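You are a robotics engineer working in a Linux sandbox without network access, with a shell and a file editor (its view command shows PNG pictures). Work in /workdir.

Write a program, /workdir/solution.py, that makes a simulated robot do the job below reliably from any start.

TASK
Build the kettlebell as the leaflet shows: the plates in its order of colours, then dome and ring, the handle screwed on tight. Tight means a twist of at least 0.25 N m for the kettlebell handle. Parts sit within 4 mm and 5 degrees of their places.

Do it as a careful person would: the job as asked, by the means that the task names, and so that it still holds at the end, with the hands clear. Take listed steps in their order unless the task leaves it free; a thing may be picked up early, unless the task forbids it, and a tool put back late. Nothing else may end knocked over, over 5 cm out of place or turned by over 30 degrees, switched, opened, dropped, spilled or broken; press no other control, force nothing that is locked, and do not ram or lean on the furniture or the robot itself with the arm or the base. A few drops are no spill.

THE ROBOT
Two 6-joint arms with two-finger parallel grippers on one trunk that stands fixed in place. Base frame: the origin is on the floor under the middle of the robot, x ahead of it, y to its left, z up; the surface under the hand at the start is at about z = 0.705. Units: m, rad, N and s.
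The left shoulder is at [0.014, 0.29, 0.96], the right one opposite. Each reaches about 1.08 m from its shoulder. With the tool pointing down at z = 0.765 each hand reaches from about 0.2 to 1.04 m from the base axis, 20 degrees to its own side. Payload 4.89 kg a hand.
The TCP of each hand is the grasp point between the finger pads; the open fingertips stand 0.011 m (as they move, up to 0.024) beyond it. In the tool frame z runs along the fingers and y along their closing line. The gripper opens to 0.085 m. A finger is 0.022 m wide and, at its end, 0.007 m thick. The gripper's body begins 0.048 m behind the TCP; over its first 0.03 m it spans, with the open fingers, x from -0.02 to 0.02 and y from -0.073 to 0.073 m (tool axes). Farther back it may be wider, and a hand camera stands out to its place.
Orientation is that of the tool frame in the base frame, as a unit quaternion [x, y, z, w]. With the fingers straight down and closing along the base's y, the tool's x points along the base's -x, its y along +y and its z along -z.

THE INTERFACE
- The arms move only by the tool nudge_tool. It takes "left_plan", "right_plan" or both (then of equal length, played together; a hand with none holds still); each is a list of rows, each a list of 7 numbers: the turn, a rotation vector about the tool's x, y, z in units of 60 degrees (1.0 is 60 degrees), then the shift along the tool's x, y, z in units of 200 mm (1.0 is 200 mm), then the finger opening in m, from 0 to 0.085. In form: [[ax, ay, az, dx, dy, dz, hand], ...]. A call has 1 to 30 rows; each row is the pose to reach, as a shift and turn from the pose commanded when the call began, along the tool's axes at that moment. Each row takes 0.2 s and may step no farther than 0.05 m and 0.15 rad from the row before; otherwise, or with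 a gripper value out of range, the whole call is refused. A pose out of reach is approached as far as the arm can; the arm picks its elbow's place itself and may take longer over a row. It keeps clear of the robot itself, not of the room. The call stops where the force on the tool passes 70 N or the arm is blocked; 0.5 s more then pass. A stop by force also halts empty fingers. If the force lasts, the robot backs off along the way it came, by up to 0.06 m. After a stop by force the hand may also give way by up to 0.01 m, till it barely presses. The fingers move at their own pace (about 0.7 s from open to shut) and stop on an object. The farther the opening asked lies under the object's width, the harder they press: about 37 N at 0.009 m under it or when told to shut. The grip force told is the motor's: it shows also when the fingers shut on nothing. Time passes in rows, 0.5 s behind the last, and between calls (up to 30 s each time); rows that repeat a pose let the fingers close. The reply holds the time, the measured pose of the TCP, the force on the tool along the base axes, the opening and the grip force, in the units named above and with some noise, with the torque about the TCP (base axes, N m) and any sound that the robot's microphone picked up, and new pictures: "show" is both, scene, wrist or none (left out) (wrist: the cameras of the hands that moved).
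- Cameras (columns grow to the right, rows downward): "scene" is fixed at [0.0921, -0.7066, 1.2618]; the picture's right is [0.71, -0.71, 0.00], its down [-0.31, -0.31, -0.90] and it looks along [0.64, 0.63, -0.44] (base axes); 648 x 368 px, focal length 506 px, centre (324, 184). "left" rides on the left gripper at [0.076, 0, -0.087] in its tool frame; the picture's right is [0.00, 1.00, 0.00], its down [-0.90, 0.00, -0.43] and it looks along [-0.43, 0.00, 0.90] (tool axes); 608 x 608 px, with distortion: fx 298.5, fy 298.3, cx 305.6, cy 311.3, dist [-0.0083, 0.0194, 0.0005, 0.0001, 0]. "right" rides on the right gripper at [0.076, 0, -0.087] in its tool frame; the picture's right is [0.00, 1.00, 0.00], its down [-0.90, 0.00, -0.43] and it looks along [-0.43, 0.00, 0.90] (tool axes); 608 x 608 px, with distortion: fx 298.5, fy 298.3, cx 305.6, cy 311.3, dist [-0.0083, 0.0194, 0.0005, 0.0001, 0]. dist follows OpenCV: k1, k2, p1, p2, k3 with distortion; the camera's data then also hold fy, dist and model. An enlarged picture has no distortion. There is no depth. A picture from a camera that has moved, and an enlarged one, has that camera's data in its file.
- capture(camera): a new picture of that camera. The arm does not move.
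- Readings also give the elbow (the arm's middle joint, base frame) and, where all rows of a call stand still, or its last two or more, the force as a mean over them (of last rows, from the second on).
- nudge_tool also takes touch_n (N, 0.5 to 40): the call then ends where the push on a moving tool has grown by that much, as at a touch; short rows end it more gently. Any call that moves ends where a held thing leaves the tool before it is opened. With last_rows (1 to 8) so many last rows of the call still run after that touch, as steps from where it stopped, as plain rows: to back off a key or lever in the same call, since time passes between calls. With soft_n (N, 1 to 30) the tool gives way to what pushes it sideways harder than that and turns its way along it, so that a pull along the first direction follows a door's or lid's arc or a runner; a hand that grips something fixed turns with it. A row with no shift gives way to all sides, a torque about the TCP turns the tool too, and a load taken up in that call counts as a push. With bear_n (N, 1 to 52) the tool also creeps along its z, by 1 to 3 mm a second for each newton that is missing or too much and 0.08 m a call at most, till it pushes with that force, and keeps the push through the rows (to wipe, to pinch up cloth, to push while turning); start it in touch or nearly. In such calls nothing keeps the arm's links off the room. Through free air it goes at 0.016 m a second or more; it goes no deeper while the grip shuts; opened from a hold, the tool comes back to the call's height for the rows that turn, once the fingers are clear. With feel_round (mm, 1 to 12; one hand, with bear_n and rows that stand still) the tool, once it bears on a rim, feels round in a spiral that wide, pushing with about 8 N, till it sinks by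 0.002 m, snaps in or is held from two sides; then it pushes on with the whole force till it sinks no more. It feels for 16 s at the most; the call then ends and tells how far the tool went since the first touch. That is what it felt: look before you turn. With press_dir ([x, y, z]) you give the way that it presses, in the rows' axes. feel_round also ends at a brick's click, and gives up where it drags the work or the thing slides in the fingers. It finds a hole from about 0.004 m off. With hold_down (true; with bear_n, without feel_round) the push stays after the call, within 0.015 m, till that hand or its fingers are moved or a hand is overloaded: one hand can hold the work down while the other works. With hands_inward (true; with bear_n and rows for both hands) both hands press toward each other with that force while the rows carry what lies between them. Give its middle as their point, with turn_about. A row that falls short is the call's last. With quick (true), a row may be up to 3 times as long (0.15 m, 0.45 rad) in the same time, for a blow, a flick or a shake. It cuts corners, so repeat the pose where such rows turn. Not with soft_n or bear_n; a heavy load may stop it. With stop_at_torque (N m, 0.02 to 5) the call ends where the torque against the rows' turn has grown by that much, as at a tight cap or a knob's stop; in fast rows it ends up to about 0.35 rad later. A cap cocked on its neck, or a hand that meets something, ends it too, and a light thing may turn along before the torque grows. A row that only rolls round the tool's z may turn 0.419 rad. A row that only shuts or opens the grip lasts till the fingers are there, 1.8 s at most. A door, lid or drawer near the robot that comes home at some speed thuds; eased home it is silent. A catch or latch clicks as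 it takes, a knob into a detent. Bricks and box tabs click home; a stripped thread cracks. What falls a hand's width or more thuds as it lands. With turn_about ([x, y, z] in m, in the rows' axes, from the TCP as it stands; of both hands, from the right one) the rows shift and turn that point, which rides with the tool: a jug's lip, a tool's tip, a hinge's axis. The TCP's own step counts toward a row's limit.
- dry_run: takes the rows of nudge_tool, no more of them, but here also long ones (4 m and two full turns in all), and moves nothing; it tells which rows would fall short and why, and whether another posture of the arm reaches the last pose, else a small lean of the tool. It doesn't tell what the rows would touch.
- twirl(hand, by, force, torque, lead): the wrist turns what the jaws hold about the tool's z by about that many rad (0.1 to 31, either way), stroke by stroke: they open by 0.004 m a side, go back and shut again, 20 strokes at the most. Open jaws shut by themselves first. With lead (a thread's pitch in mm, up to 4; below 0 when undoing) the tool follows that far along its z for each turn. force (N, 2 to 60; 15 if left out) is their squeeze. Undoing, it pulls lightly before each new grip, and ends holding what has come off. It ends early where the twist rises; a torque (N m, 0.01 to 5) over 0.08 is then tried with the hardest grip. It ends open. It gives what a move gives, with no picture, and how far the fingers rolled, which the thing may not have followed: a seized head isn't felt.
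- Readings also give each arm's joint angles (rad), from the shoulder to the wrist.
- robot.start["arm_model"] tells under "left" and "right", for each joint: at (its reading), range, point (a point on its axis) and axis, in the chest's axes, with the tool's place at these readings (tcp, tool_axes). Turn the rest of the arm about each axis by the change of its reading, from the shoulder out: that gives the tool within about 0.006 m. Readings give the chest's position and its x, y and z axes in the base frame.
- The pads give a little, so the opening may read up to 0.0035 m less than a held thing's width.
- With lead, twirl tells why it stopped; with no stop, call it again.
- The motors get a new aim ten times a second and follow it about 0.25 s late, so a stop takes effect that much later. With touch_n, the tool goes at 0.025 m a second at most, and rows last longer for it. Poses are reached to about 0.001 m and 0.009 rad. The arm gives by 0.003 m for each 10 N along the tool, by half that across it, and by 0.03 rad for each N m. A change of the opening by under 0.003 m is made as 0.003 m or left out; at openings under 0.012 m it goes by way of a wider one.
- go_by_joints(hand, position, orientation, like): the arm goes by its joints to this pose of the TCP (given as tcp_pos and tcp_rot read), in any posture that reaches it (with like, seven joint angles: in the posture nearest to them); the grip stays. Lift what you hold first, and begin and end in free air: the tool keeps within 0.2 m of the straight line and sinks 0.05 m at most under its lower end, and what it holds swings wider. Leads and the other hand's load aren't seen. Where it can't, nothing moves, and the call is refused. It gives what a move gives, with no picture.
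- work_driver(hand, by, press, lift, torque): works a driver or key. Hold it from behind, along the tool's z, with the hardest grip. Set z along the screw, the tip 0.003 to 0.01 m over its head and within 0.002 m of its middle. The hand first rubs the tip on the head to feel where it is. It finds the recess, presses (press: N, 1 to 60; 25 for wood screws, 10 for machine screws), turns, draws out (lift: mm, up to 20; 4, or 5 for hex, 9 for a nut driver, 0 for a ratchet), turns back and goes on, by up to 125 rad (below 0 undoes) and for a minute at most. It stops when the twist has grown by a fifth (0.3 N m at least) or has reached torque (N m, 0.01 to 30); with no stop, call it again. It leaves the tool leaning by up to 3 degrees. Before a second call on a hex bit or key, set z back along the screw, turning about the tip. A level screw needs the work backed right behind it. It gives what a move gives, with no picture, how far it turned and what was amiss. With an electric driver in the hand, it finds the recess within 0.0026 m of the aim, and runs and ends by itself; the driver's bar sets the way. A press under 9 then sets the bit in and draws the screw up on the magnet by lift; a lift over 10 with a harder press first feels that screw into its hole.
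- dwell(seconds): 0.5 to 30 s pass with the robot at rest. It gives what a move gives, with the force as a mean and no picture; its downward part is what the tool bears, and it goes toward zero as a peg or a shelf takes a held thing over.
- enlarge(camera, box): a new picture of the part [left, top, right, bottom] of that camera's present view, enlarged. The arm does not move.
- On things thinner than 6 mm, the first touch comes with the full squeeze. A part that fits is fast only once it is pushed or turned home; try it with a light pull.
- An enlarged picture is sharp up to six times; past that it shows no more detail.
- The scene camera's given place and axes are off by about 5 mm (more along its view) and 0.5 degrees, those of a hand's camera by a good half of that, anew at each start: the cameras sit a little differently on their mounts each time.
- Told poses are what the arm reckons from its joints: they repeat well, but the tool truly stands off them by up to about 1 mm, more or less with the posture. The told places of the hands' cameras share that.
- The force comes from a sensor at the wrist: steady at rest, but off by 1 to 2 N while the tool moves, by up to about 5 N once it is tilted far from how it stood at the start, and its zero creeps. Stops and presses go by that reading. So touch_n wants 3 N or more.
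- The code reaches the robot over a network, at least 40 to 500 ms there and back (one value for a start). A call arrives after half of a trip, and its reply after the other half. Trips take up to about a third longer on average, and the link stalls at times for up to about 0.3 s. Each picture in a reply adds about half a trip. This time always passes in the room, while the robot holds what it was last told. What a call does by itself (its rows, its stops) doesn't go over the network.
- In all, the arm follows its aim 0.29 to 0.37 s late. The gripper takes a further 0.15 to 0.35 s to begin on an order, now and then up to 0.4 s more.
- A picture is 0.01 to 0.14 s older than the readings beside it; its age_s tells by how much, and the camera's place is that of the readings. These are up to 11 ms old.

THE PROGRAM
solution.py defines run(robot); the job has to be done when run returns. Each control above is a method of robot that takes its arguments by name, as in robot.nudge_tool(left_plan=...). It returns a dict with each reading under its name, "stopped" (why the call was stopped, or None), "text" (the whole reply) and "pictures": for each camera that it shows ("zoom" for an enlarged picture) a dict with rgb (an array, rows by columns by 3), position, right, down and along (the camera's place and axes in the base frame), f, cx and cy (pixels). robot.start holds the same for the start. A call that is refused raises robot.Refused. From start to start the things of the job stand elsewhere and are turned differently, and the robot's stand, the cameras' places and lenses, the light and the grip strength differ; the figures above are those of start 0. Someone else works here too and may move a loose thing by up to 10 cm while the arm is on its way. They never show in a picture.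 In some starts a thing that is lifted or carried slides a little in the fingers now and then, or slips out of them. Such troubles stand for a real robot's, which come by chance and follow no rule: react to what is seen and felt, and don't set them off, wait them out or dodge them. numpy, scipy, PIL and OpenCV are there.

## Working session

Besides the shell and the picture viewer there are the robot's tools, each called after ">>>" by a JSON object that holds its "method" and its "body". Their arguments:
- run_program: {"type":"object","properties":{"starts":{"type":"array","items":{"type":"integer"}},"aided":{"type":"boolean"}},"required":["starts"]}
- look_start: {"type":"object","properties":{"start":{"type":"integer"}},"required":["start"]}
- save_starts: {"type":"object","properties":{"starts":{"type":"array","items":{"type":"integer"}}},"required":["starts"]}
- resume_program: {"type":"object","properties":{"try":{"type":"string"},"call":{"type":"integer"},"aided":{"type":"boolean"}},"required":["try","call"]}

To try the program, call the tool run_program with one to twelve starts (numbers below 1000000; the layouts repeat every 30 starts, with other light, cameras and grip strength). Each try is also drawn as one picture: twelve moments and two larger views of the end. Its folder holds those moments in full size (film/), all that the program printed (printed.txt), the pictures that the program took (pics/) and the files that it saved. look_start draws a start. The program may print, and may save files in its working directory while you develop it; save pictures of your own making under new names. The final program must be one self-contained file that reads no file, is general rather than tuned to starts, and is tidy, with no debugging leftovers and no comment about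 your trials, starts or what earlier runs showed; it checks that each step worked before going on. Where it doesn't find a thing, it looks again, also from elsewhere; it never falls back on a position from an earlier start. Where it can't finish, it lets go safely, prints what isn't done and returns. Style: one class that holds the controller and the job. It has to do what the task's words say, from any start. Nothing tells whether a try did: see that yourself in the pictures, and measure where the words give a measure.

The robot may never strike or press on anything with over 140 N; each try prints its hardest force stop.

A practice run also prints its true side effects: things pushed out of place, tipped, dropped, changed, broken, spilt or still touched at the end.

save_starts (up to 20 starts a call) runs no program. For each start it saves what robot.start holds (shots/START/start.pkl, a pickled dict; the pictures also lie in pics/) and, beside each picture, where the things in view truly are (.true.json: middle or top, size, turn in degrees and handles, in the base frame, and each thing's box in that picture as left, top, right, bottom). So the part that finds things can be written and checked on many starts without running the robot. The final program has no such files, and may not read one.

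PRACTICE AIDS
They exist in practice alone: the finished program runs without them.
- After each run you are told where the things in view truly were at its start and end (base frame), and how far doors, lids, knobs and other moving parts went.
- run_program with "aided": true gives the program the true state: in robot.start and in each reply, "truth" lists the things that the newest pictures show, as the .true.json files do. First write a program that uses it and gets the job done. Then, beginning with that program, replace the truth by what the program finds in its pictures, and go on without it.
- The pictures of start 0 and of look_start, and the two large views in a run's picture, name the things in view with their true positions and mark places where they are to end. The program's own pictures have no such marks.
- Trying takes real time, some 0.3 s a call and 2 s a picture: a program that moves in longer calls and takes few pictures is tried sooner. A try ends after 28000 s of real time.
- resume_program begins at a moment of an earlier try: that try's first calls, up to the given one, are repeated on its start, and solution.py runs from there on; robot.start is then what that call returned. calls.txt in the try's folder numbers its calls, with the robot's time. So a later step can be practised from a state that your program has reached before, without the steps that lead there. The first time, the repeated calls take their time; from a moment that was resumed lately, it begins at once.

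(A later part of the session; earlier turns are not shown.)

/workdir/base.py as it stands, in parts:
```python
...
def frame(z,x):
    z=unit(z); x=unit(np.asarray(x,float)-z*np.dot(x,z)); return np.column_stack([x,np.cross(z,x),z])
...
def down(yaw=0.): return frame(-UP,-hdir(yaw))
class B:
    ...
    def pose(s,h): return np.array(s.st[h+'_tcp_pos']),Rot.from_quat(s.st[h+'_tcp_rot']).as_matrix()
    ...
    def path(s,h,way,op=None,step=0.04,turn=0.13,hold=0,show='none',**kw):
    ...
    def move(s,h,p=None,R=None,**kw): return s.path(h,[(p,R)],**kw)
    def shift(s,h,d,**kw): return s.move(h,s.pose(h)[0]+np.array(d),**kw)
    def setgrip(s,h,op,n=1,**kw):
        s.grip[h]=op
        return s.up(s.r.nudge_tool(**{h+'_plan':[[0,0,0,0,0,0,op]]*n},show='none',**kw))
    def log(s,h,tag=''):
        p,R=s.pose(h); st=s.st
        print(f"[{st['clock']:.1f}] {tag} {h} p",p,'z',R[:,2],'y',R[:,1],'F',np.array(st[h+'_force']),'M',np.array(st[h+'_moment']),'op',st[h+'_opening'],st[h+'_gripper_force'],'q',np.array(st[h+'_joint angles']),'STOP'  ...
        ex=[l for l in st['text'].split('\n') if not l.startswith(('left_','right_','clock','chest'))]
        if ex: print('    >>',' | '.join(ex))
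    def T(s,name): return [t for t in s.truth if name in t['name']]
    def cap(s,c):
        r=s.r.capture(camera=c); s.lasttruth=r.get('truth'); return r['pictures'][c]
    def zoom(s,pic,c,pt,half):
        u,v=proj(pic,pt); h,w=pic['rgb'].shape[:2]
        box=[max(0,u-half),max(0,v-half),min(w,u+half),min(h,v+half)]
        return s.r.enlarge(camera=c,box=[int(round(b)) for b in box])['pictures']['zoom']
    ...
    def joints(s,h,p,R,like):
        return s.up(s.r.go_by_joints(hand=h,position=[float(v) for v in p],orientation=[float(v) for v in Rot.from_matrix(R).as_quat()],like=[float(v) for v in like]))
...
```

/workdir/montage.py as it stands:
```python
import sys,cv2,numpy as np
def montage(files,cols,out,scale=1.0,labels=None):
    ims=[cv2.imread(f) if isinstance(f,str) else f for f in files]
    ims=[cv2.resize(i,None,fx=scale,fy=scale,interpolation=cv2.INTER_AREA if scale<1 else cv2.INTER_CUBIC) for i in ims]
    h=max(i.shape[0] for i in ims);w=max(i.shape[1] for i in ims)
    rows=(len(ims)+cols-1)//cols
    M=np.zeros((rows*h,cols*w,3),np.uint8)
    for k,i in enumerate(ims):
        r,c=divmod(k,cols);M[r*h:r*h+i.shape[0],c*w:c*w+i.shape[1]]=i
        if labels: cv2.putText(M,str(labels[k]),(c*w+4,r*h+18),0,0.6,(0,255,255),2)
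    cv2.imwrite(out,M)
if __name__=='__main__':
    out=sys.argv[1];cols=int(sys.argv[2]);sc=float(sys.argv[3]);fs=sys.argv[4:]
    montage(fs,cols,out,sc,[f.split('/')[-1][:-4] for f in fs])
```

View /workdir/tmp/a.png

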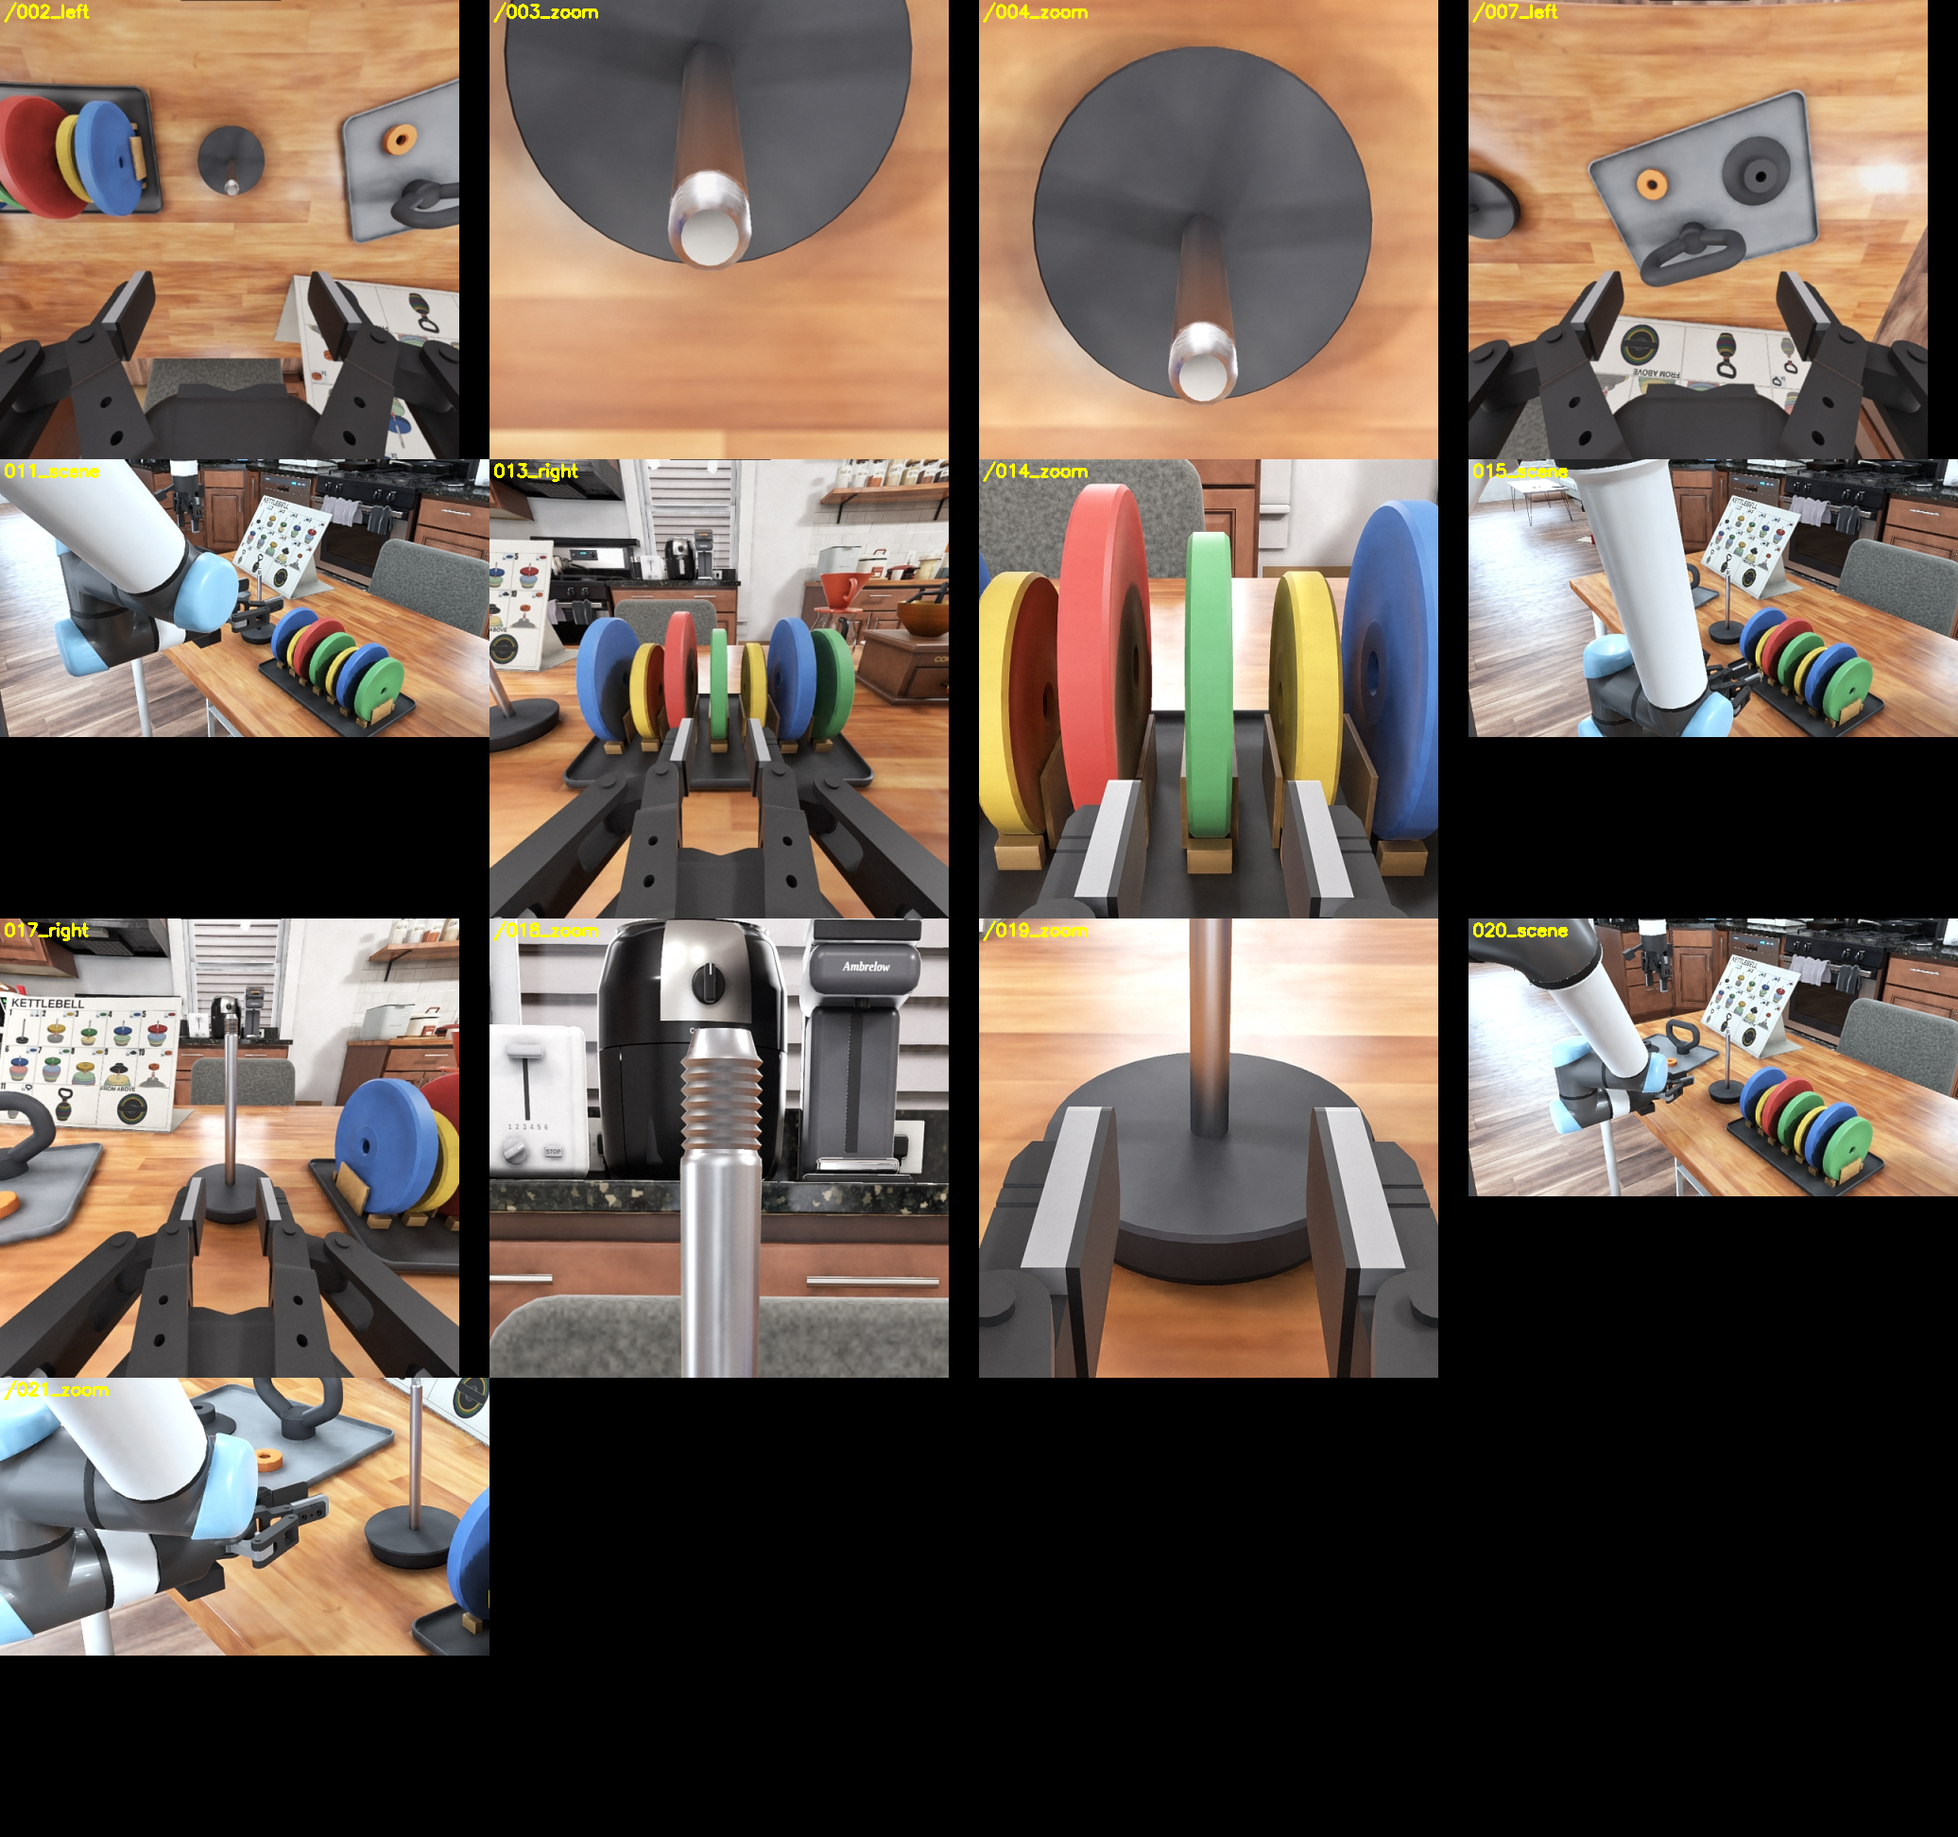

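```bash
cd /workdir; cat > e1.py <<'EOF'
def run(robot):
    s=B(robot)
    foot=np.array(s.T('foot')[0]['centre']); pl=s.T('weight plate'); 
    c=np.array(pl[4]['centre'])
    R=frame([1,0,0],[0,0,1]); p=[c[0]-0.2,c[1],0.98]
    s.move('left',[0.6,0.25,1.05],down(0))
    s.move('right',[0.5,-0.42,1.05])
    r=s.joints('right',p,R,[0,0,0,2.0,0.4,-1.57,0.0]); s.log('right')
    s.move('right',[c[0]-0.13,c[1],c[2]+0.003],R,op=0.025); s.log('right')
    s.move('right',[c[0]-0.11,c[1],c[2]+0.003],R,hold=3); s.log('right')
    s.move('right',[c[0]-0.055,c[1],c[2]+0.002],R,touch_n=6); s.log('right')
    s.cap('right')
    s.setgrip('right',0.0); s.log('right','shut')
    s.shift('right',[0,0,0.02],step=0.01,hold=3); s.log('right','lift')
    s.cap('right')
    s.shift('right',[0,0,0.16],step=0.03,hold=3); s.log('right','lift')
    s.cap('right'); s.cap('scene'); print(s.lasttruth and [t for t in s.lasttruth if t['centre'][2]>0.85])
    H=frame([1,0,0],[0,1,0])
    s.move('right',[foot[0]-0.055,foot[1],0.925],H,hold=3); s.log('right','over')
    s.cap('right'); print(s.lasttruth and [t for t in s.lasttruth if t['centre'][2]>0.85])
    s.move('left',[foot[0]+0.076,foot[1],1.03],down(0)); s.log('left')
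    pic=s.cap('left'); s.zoom(pic,'left',[foot[0],foot[1],0.93],50);print(s.lasttruth and [t for t in s.lasttruth if t['centre'][2]>0.85])
    s.zoom(pic,'left',[foot[0]-0.03,foot[1],0.93],150)
    s.cap('scene')
EOF
cat base.py e1.py > solution.py
```

```text
(no output)
```

>>> {"method": "run_program", "body": {"starts": [3], "aided": true}}

```text
start 3: the program ran to its end; ended at 28 s after 20 calls; force stops 0; side effects: kb plate6 is still touched; picture: runs/006_start3/film.png
truly, at the start (base frame, m): kettlebell foot middle [0.758, 0.094, 0.802], turned -94.0 degrees; weight plate middle [0.752, -0.058, 0.778], turned -90.0 degrees; weight plate middle [0.752, -0.097, 0.764], turned -90.0 degrees; weight plate middle [0.752, -0.136, 0.781], turned -90.0 degrees; weight plate middle [0.752, -0.175, 0.772], turned -90.0 degrees; weight plate middle [0.752, -0.214, 0.764], turned -90.0 degrees; weight plate middle [0.752, -0.253, 0.778], turned -90.0 degrees; weight plate middle [0.752, -0.292, 0.772], turned -90.0 degrees; kettlebell dome middle [0.711, 0.497, 0.724], turned -72.0 degrees; lock ring middle [0.727, 0.35, 0.715], turned -72.0 degrees; kettlebell handle middle [0.808, 0.407, 0.767], turned -72.0 degrees; plate tray middle [0.752, -0.175, 0.725], turned -90.0 degrees; handle tray middle [0.758, 0.433, 0.716], turned -72.0 degrees; coffee mill drawer middle [0.868, -0.52, 0.737], slid to 0.0 (shut 0.0, open 0.075); coffee mill middle [0.89, -0.52, 0.788], turned -90.0 degrees
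truly, at the end (base frame, m): kettlebell foot middle [0.758, 0.094, 0.802], turned -94.0 degrees; weight plate middle [0.752, -0.058, 0.778], turned -94.0 degrees; weight plate middle [0.752, -0.097, 0.764], turned -93.0 degrees; weight plate middle [0.752, -0.136, 0.781], turned -94.0 degrees; weight plate middle [0.752, -0.175, 0.772], turned -94.0 degrees; weight plate middle [0.759, 0.093, 0.925], turned -90.0 degrees; weight plate middle [0.752, -0.253, 0.778], turned -94.0 degrees; weight plate middle [0.752, -0.292, 0.772], turned -94.0 degrees; kettlebell dome middle [0.711, 0.497, 0.724], turned -72.0 degrees; lock ring middle [0.727, 0.35, 0.715], turned -72.0 degrees; kettlebell handle middle [0.808, 0.407, 0.767], turned -72.0 degrees; plate tray middle [0.752, -0.175, 0.725], turned -90.0 degrees; handle tray middle [0.758, 0.433, 0.716], turned -72.0 degrees
truly, parts that move: coffee mill drawer slides from 0 (shut) to 75 (open) mm: 0 at the start, 0 to 0 on the way, 0 at the end; coffee mill crank turns from 0 (shut) to 360 (open) degrees: 0 at the start, 0 to 0 on the way, 0 at the end
967, -2.967]
[11.9]  right p [ 0.6424 -0.2143  0.7674] z [1. 0. 0.] y [ 0. -1.  0.] F [ 8.5 -0.6  7.7] M [0.01 1.24 0.19] op 0.0252 0.1 q [ 0.199  0.808  0.     2.161  1.4   -1.77   0.   ]  
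    >> right joints allow a turn about the tool's z of: [2.967, -2.967]
[14.8]  right p [ 0.6968 -0.2139  0.7654] z [1. 0. 0.] y [ 0. -1.  0.] F [ 8.  -0.5  7.8] M [0.02 1.25 0.18] op 0.0252 0.1 q [ 0.175  0.845  0.     2.021  1.295 -1.745  0.   ]  
    >> right joints allow a turn about the tool's z of: [2.967, -2.967]
[16.3] shut right p [ 0.6968 -0.214   0.7656] z [1. 0. 0.] y [ 0. -1.  0.] F [ 7.9 -0.4  8.3] M [0.   1.27 0.14] op 0.016 21.9 q [ 0.175  0.845  0.     2.021  1.295 -1.745  0.   ]  
    >> right joints allow a turn about the tool's z of: [2.967, -2.967]
[18.2] lift right p [ 0.6975 -0.214   0.7855] z [ 1.      0.0014 -0.0057] y [ 0.0014 -1.     -0.0014] F [ 8.6 -0.7  3.9] M [0.03 1.37 0.19] op 0.016 22.2 q [ 0.175  0.791  0.     2.03   1.244 -1.745  0.002]  
    >> right joints allow a turn about the tool's z of: [2.967, -2.967]
[20.9] lift right p [ 0.6962 -0.214   0.9457] z [ 1.      0.     -0.0057] y [ 0. -1.  0.] F [ 8.9 -0.7  4.1] M [0.02 1.4  0.19] op 0.016 21.6 q [ 0.175  0.419  0.     2.026  0.869 -1.745  0.002]  
    >> right joints allow a turn about the tool's z of: [2.967, -2.967]
[{'name': 'weight plate', 'centre': [0.751, -0.214, 0.945], 'size': [0.111, 0.111, 0.016], 'yaw': 166.0, 'tilt': 90, 'foot_top_z': [0.889, 1.0]}, {'name': 'coffee mill crank', 'centre': [0.89, -0.587, 0.903], 'handles': [[0.89, -0.605, 0.921]], 'moves': 'turns', 'axis': [0.0, 0.0, -1.0], 'pivot': [0.89, -0.52, 0.875], 'now': 0.0, 'shut_open': [0.0, 360.0]}]
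[25.1] over right p [0.7036 0.0941 0.9251] z [ 1.    -0.003  0.003] y [-0.003  0.001  1.   ] F [ 7.8 -0.1  4.5] M [0.04 1.42 0.11] op 0.016 22.0 q [ 0.702  0.834  0.     1.335  0.604 -2.276 -1.574]  
    >> right joints allow a turn about the tool's z of: [4.538, -1.396]
[{'name': 'weight plate', 'centre': [0.759, 0.093, 0.924], 'size': [0.111, 0.111, 0.016], 'yaw': -90.0, 'tilt': 0, 'foot_top_z': [0.916, 0.933]}]
[27.6]  left p [0.8332 0.0935 1.0307] z [ 0.     0.002 -1.   ] y [0.    1.    0.002] F [-0.3 -0.6  0.6] M [ 0.06 -0.03  0.  ] op 0.0853 0.0 q [0.239 0.932 0.    0.485 1.417 1.573 0.239]  
    >> left joints allow a turn about the tool's z of: [3.142, -2.793]
[{'name': 'weight plate', 'centre': [0.759, 0.092, 0.924], 'size': [0.111, 0.111, 0.016], 'yaw': -90.0, 'tilt': 0, 'foot_top_z': [0.916, 0.932]}]
```

```bash
cd /workdir; cat > show.py <<'EOF'
import sys,glob
from montage import *
run=sorted(glob.glob(f'runs/{sys.argv[1]}*'))[-1]
f=[x for x in sorted(glob.glob(run+'/pics/*.png'),key=lambda x:int(x.split('/')[-1].split('_')[0])) if '/000_' not in x]
sc=float(sys.argv[2]) if len(sys.argv)>2 else 0.6
if len(sys.argv)>3:
    a=sys.argv[3]
    if ':' in a:
        lo,hi=a.split(':'); f=f[int(lo) if lo else None:int(hi) if hi else None]
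    else: f=[x for x in f if str(int(x.split('/')[-1].split('_')[0])) in a.split(',')]
cols=min(len(f),int(1700/(648*sc)))
montage(f,cols,'tmp/a.png',sc,[x.split('/')[-1][:-4] for x in f]); print(run,len(f))
EOF
python3 show.py 006 0.65
```

```text
runs/006_start3 9
```

View /workdir/tmp/a.png

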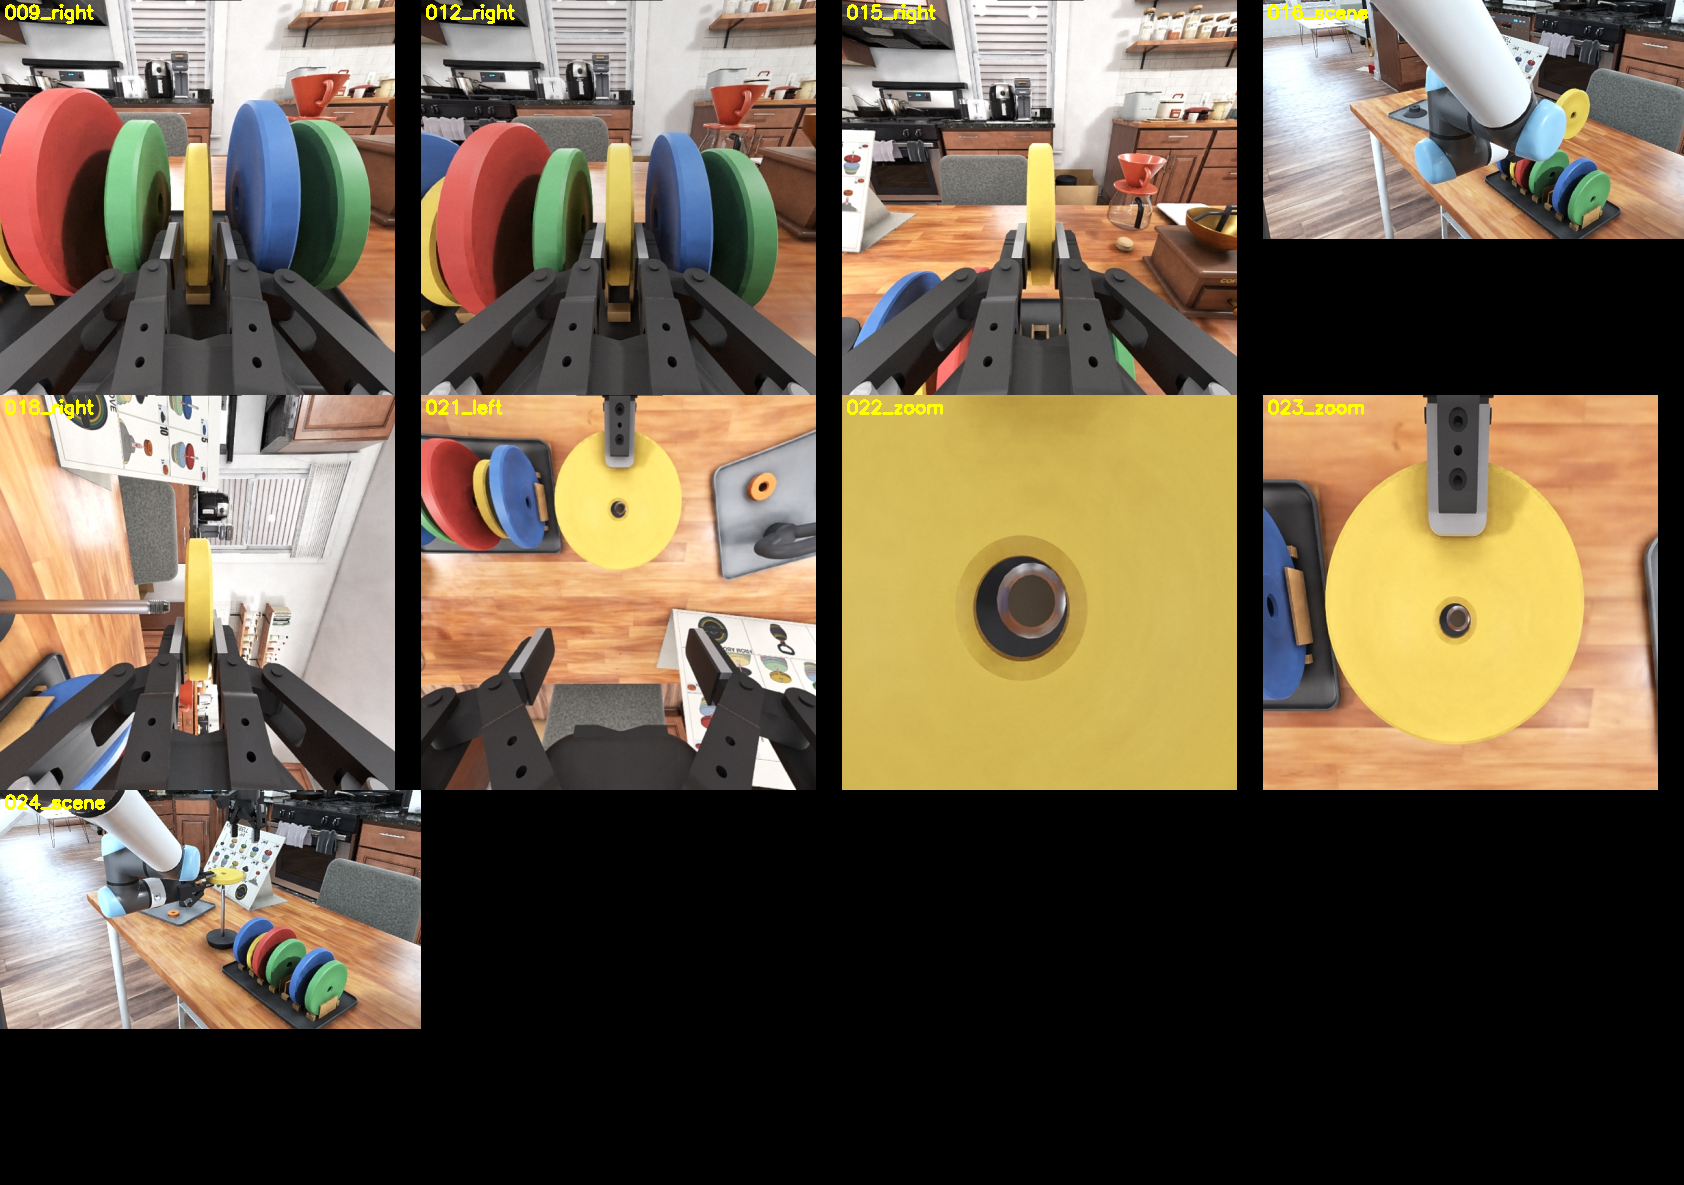

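```bash
cd /workdir; cat > e1.py <<'EOF'
def run(robot):
    s=B(robot)
    foot=np.array(s.T('foot')[0]['centre']); pl=s.T('weight plate'); 
    R=frame([1,0,0],[0,0,1]); H=frame([1,0,0],[0,1,0])
    s.move('left',[0.6,0.25,1.05],down(0))
    s.move('right',[0.5,-0.42,1.05])
    r=s.joints('right',[0.55,-0.2,0.98],R,[0,0,0,2.0,0.4,-1.57,0.0])
    s.path('right',[([foot[0]-0.1,foot[1],0.95],R),([foot[0]-0.1,foot[1],0.8],R),([foot[0]-0.003,foot[1],0.8],R)],op=0.05,hold=2); s.log('right')
    s.setgrip('right',0); s.log('right')
    s.shift('right',[0,0,0.008],hold=3); s.log('right','foot up')
    s.shift('right',[-0.08,0,0.0],step=0.02); s.shift('right',[0,0,-0.008]); s.setgrip('right',0.05); s.log('right')
    foot[0]-=0.08
    s.path('right',[([foot[0]-0.1,foot[1],0.8],R),([foot[0]-0.1,foot[1],0.95],R)])
    s.move('left',[foot[0],foot[1]+0.076,1.03],down(np.pi/2)); s.log('left')
    pic=s.cap('left'); print([t for t in s.lasttruth if 'foot' in t['name']]); s.zoom(pic,'left',[foot[0],foot[1],0.9],50)
    foot=np.array([t for t in s.lasttruth if 'foot' in t['name']][0]['centre'])
    for k,i in enumerate([4,6,5,2,0,3,1]):
        c=np.array(pl[i]['centre']); d=0.055
        s.path('right',[([c[0]-0.13,c[1],0.95],R),([c[0]-0.13,c[1],c[2]+0.002],R),([c[0]-0.1,c[1],c[2]+0.002],R)],op=0.025)
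        s.move('right',[c[0]-d,c[1],c[2]+0.002],R,touch_n=6)
        s.setgrip('right',0.0); s.log('right','shut')
        s.shift('right',[0,0,0.05],step=0.015)
        s.path('right',[([c[0]-d,c[1],0.95],R),([foot[0]-d,foot[1],0.95],H),([foot[0]-d,foot[1],0.918],H)],hold=3); s.log('right','over')
        pic=s.cap('left'); t=[t for t in s.lasttruth if 'plate' in t['name'] and t['centre'][2]>0.89][0]; print(t)
        e=foot-t['centre']; e[2]=0
        s.shift('right',e)
        s.shift('right',[0,0,-0.04],step=0.005,touch_n=5); s.log('right','threaded')
        top=0.725+0.016*k
        z=max(0.781,top+0.008+0.024)
        p=s.pose('right')[0]
        s.move('right',[p[0],p[1],z],H,step=0.005,touch_n=5); s.log('right','down')
        if k==0: s.cap('right')
        s.setgrip('right',0.024); s.log('right','open')
        s.cap('right'); print([t for t in s.lasttruth if 'plate' in t['name'] and abs(t['centre'][1]-foot[1])<0.02][-1:])
        s.shift('right',[-0.07,0,0],step=0.01); s.log('right','out')
        s.cap('right'); print([(t['centre'],t['tilt']) for t in s.lasttruth if abs(t['centre'][1]-foot[1])<0.02])
        s.shift('right',[0,0,0.95-z])
EOF
cat base.py e1.py > solution.py; sed -i "s/if not l.startswith(('left_','right_','clock','chest'))/if not l.startswith(('left_','right_','clock','chest')) and 'joints allow' not in l/" base.py; cat base.py e1.py > solution.py
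```

```text
(no output)
```

>>> {"method": "run_program", "body": {"starts": [3], "aided": true}}

```text
start 3: the program ran to its end; ended at 215 s after 112 calls; force stops 0; side effects: none; picture: runs/007_start3/film.png
truly, at the start (base frame, m): kettlebell foot middle [0.758, 0.094, 0.802], turned -94.0 degrees; weight plate middle [0.752, -0.058, 0.778], turned -90.0 degrees; weight plate middle [0.752, -0.097, 0.764], turned -90.0 degrees; weight plate middle [0.752, -0.136, 0.781], turned -90.0 degrees; weight plate middle [0.752, -0.175, 0.772], turned -90.0 degrees; weight plate middle [0.752, -0.214, 0.764], turned -90.0 degrees; weight plate middle [0.752, -0.253, 0.778], turned -90.0 degrees; weight plate middle [0.752, -0.292, 0.772], turned -90.0 degrees; kettlebell dome middle [0.711, 0.497, 0.724], turned -72.0 degrees; lock ring middle [0.727, 0.35, 0.715], turned -72.0 degrees; kettlebell handle middle [0.808, 0.407, 0.767], turned -72.0 degrees; plate tray middle [0.752, -0.175, 0.725], turned -90.0 degrees; handle tray middle [0.758, 0.433, 0.716], turned -72.0 degrees; coffee mill drawer middle [0.868, -0.52, 0.737], slid to 0.0 (shut 0.0, open 0.075); coffee mill middle [0.89, -0.52, 0.788], turned -90.0 degrees
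truly, at the end (base frame, m): kettlebell foot middle [0.678, 0.093, 0.802], turned -94.0 degrees; weight plate middle [0.678, 0.092, 0.799], turned -88.0 degrees; weight plate middle [0.678, 0.094, 0.831], turned -87.0 degrees; weight plate middle [0.679, 0.092, 0.783], turned -88.0 degrees; weight plate middle [0.678, 0.093, 0.815], turned -86.0 degrees; weight plate middle [0.678, 0.093, 0.735], turned -86.0 degrees; weight plate middle [0.678, 0.093, 0.767], turned -88.0 degrees; weight plate middle [0.679, 0.093, 0.751], turned -83.0 degrees; kettlebell dome middle [0.711, 0.497, 0.724], turned -72.0 degrees; lock ring middle [0.727, 0.35, 0.715], turned -72.0 degrees; kettlebell handle middle [0.808, 0.407, 0.767], turned -72.0 degrees; plate tray middle [0.752, -0.175, 0.725], turned -90.0 degrees; handle tray middle [0.758, 0.433, 0.716], turned -72.0 degrees
truly, parts that move: coffee mill drawer slides from 0 (shut) to 75 (open) mm: 0 at the start, 0 to 0 on the way, 0 at the end
se now lies on the row's line, as far along as the tool got
[185.8] open right p [0.6239 0.0955 0.8878] z [ 1.    -0.004  0.002] y [-0.002  0.002  1.   ] F [8.7 0.3 5.9] M [0.04 1.37 0.13] op 0.0245 1.0 q [ 0.791  0.805  0.     1.517  0.757 -2.365 -1.578]  
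[{'name': 'weight plate', 'centre': [0.679, 0.093, 0.751], 'size': [0.127, 0.127, 0.016], 'yaw': -84.0, 'tilt': 0, 'foot_top_z': [0.743, 0.759]}]
[188.1] out right p [0.5541 0.0951 0.8881] z [ 1.    -0.004  0.006] y [-0.006  0.002  1.   ] F [ 8.6 -0.6  7.6] M [0.05 1.22 0.19] op 0.0235 0.1 q [ 0.881  0.747  0.     1.639  0.826 -2.456 -1.58 ]  
[([0.678, 0.093, 0.802], 0), ([0.678, 0.092, 0.799], 0), ([0.679, 0.092, 0.783], 0), ([0.678, 0.093, 0.815], 0), ([0.678, 0.093, 0.735], 0), ([0.677, 0.093, 0.767], 0), ([0.679, 0.093, 0.751], 0)]
[197.9] shut right p [ 0.6972 -0.0971  0.7664] z [1. 0. 0.] y [ 0. -1.  0.] F [ 9.1 -0.2  8.3] M [-0.01  1.31  0.13] op 0.016 22.0 q [ 0.419  0.899  0.     1.824  1.152 -1.99  -0.002]  
[204.3] over right p [0.6231 0.0919 0.9175] z [1.    0.008 0.002] y [-0.002 -0.002  1.   ] F [ 8.9 -0.5  4.7] M [0.03 1.47 0.19] op 0.016 21.8 q [ 0.785  0.749  0.     1.529  0.709 -2.347 -1.571]  
{'name': 'weight plate', 'centre': [0.678, 0.09, 0.917], 'size': [0.111, 0.111, 0.016], 'yaw': -90.0, 'tilt': 0, 'foot_top_z': [0.909, 0.926]}
[207.9] threaded right p [0.624  0.0945 0.8777] z [1.    0.008 0.002] y [-0.002 -0.002  1.   ] F [9.  0.  4.9] M [0.04 1.5  0.14] op 0.016 21.4 q [ 0.787  0.817  0.     1.527  0.777 -2.351 -1.571]  
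[209.6] down right p [0.6242 0.0947 0.8533] z [ 1.    -0.002  0.004] y [-0.004  0.002  1.   ] F [ 8.1 -0.2  4.9] M [0.04 1.49 0.16] op 0.016 21.4 q [ 0.789  0.86   0.     1.522  0.817 -2.361 -1.578]  
[210.9] open right p [0.6242 0.0948 0.8531] z [ 1.    -0.002  0.002] y [-0.002  0.004  1.   ] F [ 8.3 -0.3  6.7] M [0.04 1.31 0.17] op 0.0241 0.6 q [ 0.791  0.862  0.     1.522  0.815 -2.361 -1.576]  
[{'name': 'weight plate', 'centre': [0.679, 0.093, 0.751], 'size': [0.127, 0.127, 0.016], 'yaw': -83.0, 'tilt': 0, 'foot_top_z': [0.743, 0.759]}]
[213.1] out right p [0.5544 0.0954 0.8531] z [ 1.    -0.002  0.002] y [-0.002  0.004  1.   ] F [ 8.8 -0.3  8.1] M [0.05 1.29 0.15] op 0.0235 0.0 q [ 0.88   0.808  0.     1.641  0.883 -2.452 -1.578]  
[([0.678, 0.093, 0.802], 0), ([0.678, 0.092, 0.799], 0), ([0.678, 0.094, 0.831], 0), ([0.679, 0.092, 0.783], 0), ([0.678, 0.093, 0.815], 0), ([0.678, 0.093, 0.735], 0), ([0.678, 0.093, 0.767], 0), ([0.679, 0.093, 0.751], 0)]
```

```bash
cd /workdir; grep -v "^\[(\|^\[{\|^{" runs/007_start3/printed.txt | cut -c1-210 | sed 's/ q \[.*\]//' | head -70
```

```text
[12.7]  right p [0.7557 0.0933 0.801 ] z [1. 0. 0.] y [ 0. -1.  0.] F [8.4 0.1 8.1] M [0.02 1.29 0.08] op 0.05 0.0  
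[14.2]  right p [0.7558 0.0943 0.8008] z [1.     0.0028 0.    ] y [ 0.0028 -1.      0.    ] F [9.7 2.2 7.5] M [0.08 1.41 0.22] op 0.0116 21.9  
[15.7] foot up right p [0.7555 0.0938 0.8058] z [ 1.     -0.0028 -0.0028] y [-0.0028 -1.      0.    ] F [ 8.5 -0.5 -6.1] M [0.03 1.26 0.15] op 0.0116 22.3  
[19.6]  right p [0.6761 0.0935 0.8001] z [1. 0. 0.] y [ 0. -1.  0.] F [ 8.5 -0.6  8.3] M [0.02 1.32 0.19] op 0.05 0.1  
[25.0]  left p [0.6776 0.1701 1.0299] z [ 0. -0. -1.] y [-1.     -0.0028  0.    ] F [-0.3 -0.3  0.1] M [ 0.04 -0.04 -0.01] op 0.0853 0.0  
[32.6] shut right p [ 0.6979 -0.2142  0.7662] z [1.     0.     0.0014] y [ 0. -1.  0.] F [ 8.8 -0.5  7.5] M [0.01 1.18 0.2 ] op 0.016 22.5  
[39.1] over right p [0.6224 0.0922 0.9176] z [1.    0.008 0.002] y [-0.002  0.002  1.   ] F [ 9.3 -1.   4.7] M [0.04 1.47 0.26] op 0.016 22.1  
[42.7] threaded right p [0.6245 0.0942 0.8777] z [1.    0.008 0.002] y [-0.002  0.002  1.   ] F [ 8.4 -0.4  4.6] M [0.03 1.46 0.18] op 0.016 22.1  
[47.5] down right p [0.6247 0.0942 0.7815] z [ 1.     0.001 -0.003] y [0.003 0.001 1.   ] F [ 9.2 -0.2  5.3] M [0.04 1.53 0.22] op 0.016 22.0  
[49.3] open right p [0.6244 0.0942 0.7808] z [ 1.    -0.    -0.006] y [0.006 0.002 1.   ] F [ 8.1 -1.2  3.9] M [0.03 1.32 0.29] op 0.0245 1.7  
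[51.6] out right p [0.5544 0.0949 0.7809] z [ 1.     0.    -0.004] y [0.004 0.    1.   ] F [8.9 0.4 7.3] M [0.06 1.18 0.04] op 0.0235 0.0  
[61.9] shut right p [ 0.6974 -0.292   0.7734] z [ 1.     -0.0014 -0.0028] y [-0.0014 -1.     -0.0042] F [ 9.4 -0.5  8.3] M [0.01 1.23 0.2 ] op 0.016 22.1  
[68.3] over right p [0.623  0.0923 0.9186] z [1.    0.006 0.002] y [-0.002 -0.004  1.   ] F [ 9.  -0.2  3.2] M [0.03 1.46 0.15] op 0.016 21.9  
[71.9] threaded right p [0.6241 0.0934 0.8784] z [1.    0.006 0.002] y [-0.002 -0.004  1.   ] F [ 8.3 -0.7  3.8] M [0.03 1.55 0.22] op 0.016 21.6  
[76.6] down right p [0.6244 0.0933 0.7813] z [1.    0.    0.002] y [-0.002  0.002  1.   ] F [ 9.8 -0.8  3.6] M [0.04 1.49 0.26] op 0.016 21.8  
[77.9] open right p [0.6243 0.0933 0.7809] z [ 1.    -0.002  0.   ] y [0.    0.002 1.   ] F [ 8.3 -0.4  5.8] M [0.04 1.32 0.18] op 0.0241 0.8  
[80.3] out right p [0.5537 0.0925 0.7809] z [1.    0.    0.002] y [-0.002  0.002  1.   ] F [ 8.6 -0.4  8.6] M [0.04 1.36 0.15] op 0.0235 0.1  
[90.6] shut right p [ 0.6966 -0.2533  0.7801] z [ 1.     -0.0014  0.0014] y [-0.0014 -1.      0.0014] F [8.5 0.6 8.1] M [0.07 1.26 0.24] op 0.016 20.8  
[97.0] over right p [0.6246 0.0928 0.9192] z [ 1.    -0.001  0.003] y [-0.003 -0.005  1.   ] F [ 8.9 -0.7  3.2] M [0.05 1.63 0.21] op 0.016 22.0  
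[100.6] threaded right p [0.6235 0.0943 0.8792] z [ 1.    -0.001  0.003] y [-0.003 -0.005  1.   ] F [8.7 0.7 3.8] M [0.05 1.72 0.05] op 0.016 21.8  
[105.1] down right p [0.6234 0.0942 0.789 ] z [ 1.    -0.002  0.002] y [-0.002  0.     1.   ] F [ 8.7 -0.1  2.3] M [0.03 1.52 0.19] op 0.016 21.5  
[106.4] open right p [0.6234 0.0941 0.7885] z [ 1.     0.002 -0.002] y [0.002 0.    1.   ] F [ 8.1 -0.4  4.2] M [0.05 1.3  0.23] op 0.0245 1.6  
[108.8] out right p [0.5534 0.095  0.7893] z [1.    0.001 0.001] y [-0.001 -0.001  1.   ] F [9.  0.2 8. ] M [0.04 1.27 0.09] op 0.0235 0.0  
[119.1] shut right p [ 0.6965 -0.1365  0.7826] z [1.     0.0014 0.0057] y [ 0.0014 -1.     -0.0014] F [8.  0.8 8.4] M [0.02 1.3  0.07] op 0.016 21.9  
[125.3] over right p [0.6238 0.0938 0.9168] z [ 1.    -0.002  0.006] y [-0.006  0.004  1.   ] F [ 8.7 -0.4  2.9] M [0.04 1.67 0.18] op 0.016 21.9  
[128.9] threaded right p [0.6234 0.0944 0.8768] z [ 1.    -0.002  0.006] y [-0.006  0.004  1.   ] F [8.5 0.  2.9] M [0.04 1.67 0.14] op 0.016 22.0  
[132.6] down right p [0.6235 0.0949 0.8051] z [ 1.    -0.002 -0.   ] y [-0.    -0.002  1.   ] F [ 8.4 -0.3  2.4] M [0.04 1.6  0.22] op 0.016 21.6  
[133.9] open right p [0.6236 0.0953 0.8054] z [ 1.    -0.002 -0.002] y [ 0.002 -0.004  1.   ] F [ 7.7 -0.6  4. ] M [0.02 1.36 0.09] op 0.0248 2.1  
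[136.4] out right p [0.554  0.0947 0.8062] z [ 1.  0. -0.] y [ 0.    -0.004  1.   ] F [ 9.  -0.5  8.5] M [0.05 1.34 0.18] op 0.0235 0.0  
[146.3] shut right p [ 0.6975 -0.0584  0.7806] z [ 1.     -0.0057 -0.    ] y [-0.0057 -1.      0.    ] F [8.1 0.2 8.1] M [0.03 1.27 0.16] op 0.016 21.9  
[152.6] over right p [0.6233 0.0928 0.9179] z [1.    0.006 0.002] y [-0.002 -0.     1.   ] F [9.7 0.4 2.2] M [0.04 1.5  0.07] op 0.016 21.7  
[156.2] threaded right p [0.6241 0.0942 0.8777] z [1.    0.006 0.002] y [-0.002 -0.     1.   ] F [8.8 0.1 3.1] M [0.05 1.63 0.19] op 0.016 21.9  
[159.3] down right p [0.6241 0.0946 0.8212] z [ 1.    -0.002 -0.006] y [ 0.006 -0.     1.   ] F [7.8 0.  3.7] M [0.05 1.69 0.22] op 0.016 21.7  
[160.7] open right p [0.6236 0.095  0.8217] z [ 1.    0.   -0.01] y [ 0.01   -0.002   0.9999] F [6.7 0.7 7.2] M [0.08 1.47 0.22] op 0.0241 0.4  
[162.9] out right p [0.5545 0.0944 0.8212] z [ 1.    -0.002 -0.006] y [ 0.006 -0.     1.   ] F [10.1 -0.3  8.9] M [0.05 1.41 0.16] op 0.0235 0.0  
[172.8] shut right p [ 0.6965 -0.1742  0.774 ] z [ 1.     -0.0071  0.0028] y [-0.0071 -1.      0.0014] F [8.  0.  8.1] M [0.04 1.31 0.07] op 0.016 21.6  
[179.5] over right p [0.623  0.0929 0.9169] z [1.    0.005 0.005] y [-0.005  0.001  1.   ] F [ 8.6 -0.1  4.3] M [0.03 1.62 0.15] op 0.016 21.6  
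[182.3] threaded right p [0.624  0.0954 0.9026] z [1.    0.005 0.005] y [-0.005  0.001  1.   ] F [ 8.6 -0.4  3.3] M [0.04 1.47 0.16] op 0.016 21.9 STOP stopp
    >> stopped in row 6 (right hand): the force on the tool changed by as much as was asked; the commanded pose now lies on the row's line, as far along as the tool got
[183.9] down right p [0.6241 0.0953 0.8881] z [1.    0.005 0.005] y [-0.005  0.001  1.   ] F [ 8.9 -0.6  3. ] M [0.03 1.41 0.2 ] op 0.016 22.2 STOP stopped i
    >> stopped in row 5 (right hand): the force on the tool changed by as much as was asked; the commanded pose now lies on the row's line, as far along as the tool got
[185.8] open right p [0.6239 0.0955 0.8878] z [ 1.    -0.004  0.002] y [-0.002  0.002  1.   ] F [8.7 0.3 5.9] M [0.04 1.37 0.13] op 0.0245 1.0  
[188.1] out right p [0.5541 0.0951 0.8881] z [ 1.    -0.004  0.006] y [-0.006  0.002  1.   ] F [ 8.6 -0.6  7.6] M [0.05 1.22 0.19] op 0.0235 0.1  
[197.9] shut right p [ 0.6972 -0.0971  0.7664] z [1. 0. 0.] y [ 0. -1.  0.] F [ 9.1 -0.2  8.3] M [-0.01  1.31  0.13] op 0.016 22.0  
[204.3] over right p [0.6231 0.0919 0.9175] z [1.    0.008 0.002] y [-0.002 -0.002  1.   ] F [ 8.9 -0.5  4.7] M [0.03 1.47 0.19] op 0.016 21.8  
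[207.9] threaded right p [0.624  0.0945 0.8777] z [1.    0.008 0.002] y [-0.002 -0.002  1.   ] F [9.  0.  4.9] M [0.04 1.5  0.14] op 0.016 21.4  
[209.6] down right p [0.6242 0.0947 0.8533] z [ 1.    -0.002  0.004] y [-0.004  0.002  1.   ] F [ 8.1 -0.2  4.9] M [0.04 1.49 0.16] op 0.016 21.4  
[210.9] open right p [0.6242 0.0948 0.8531] z [ 1.    -0.002  0.002] y [-0.002  0.004  1.   ] F [ 8.3 -0.3  6.7] M [0.04 1.31 0.17] op 0.0241 0.6  
[213.1] out right p [0.5544 0.0954 0.8531] z [ 1.    -0.002  0.002] y [-0.002  0.004  1.   ] F [ 8.8 -0.3  8.1] M [0.05 1.29 0.15] op 0.0235 0.0  
```

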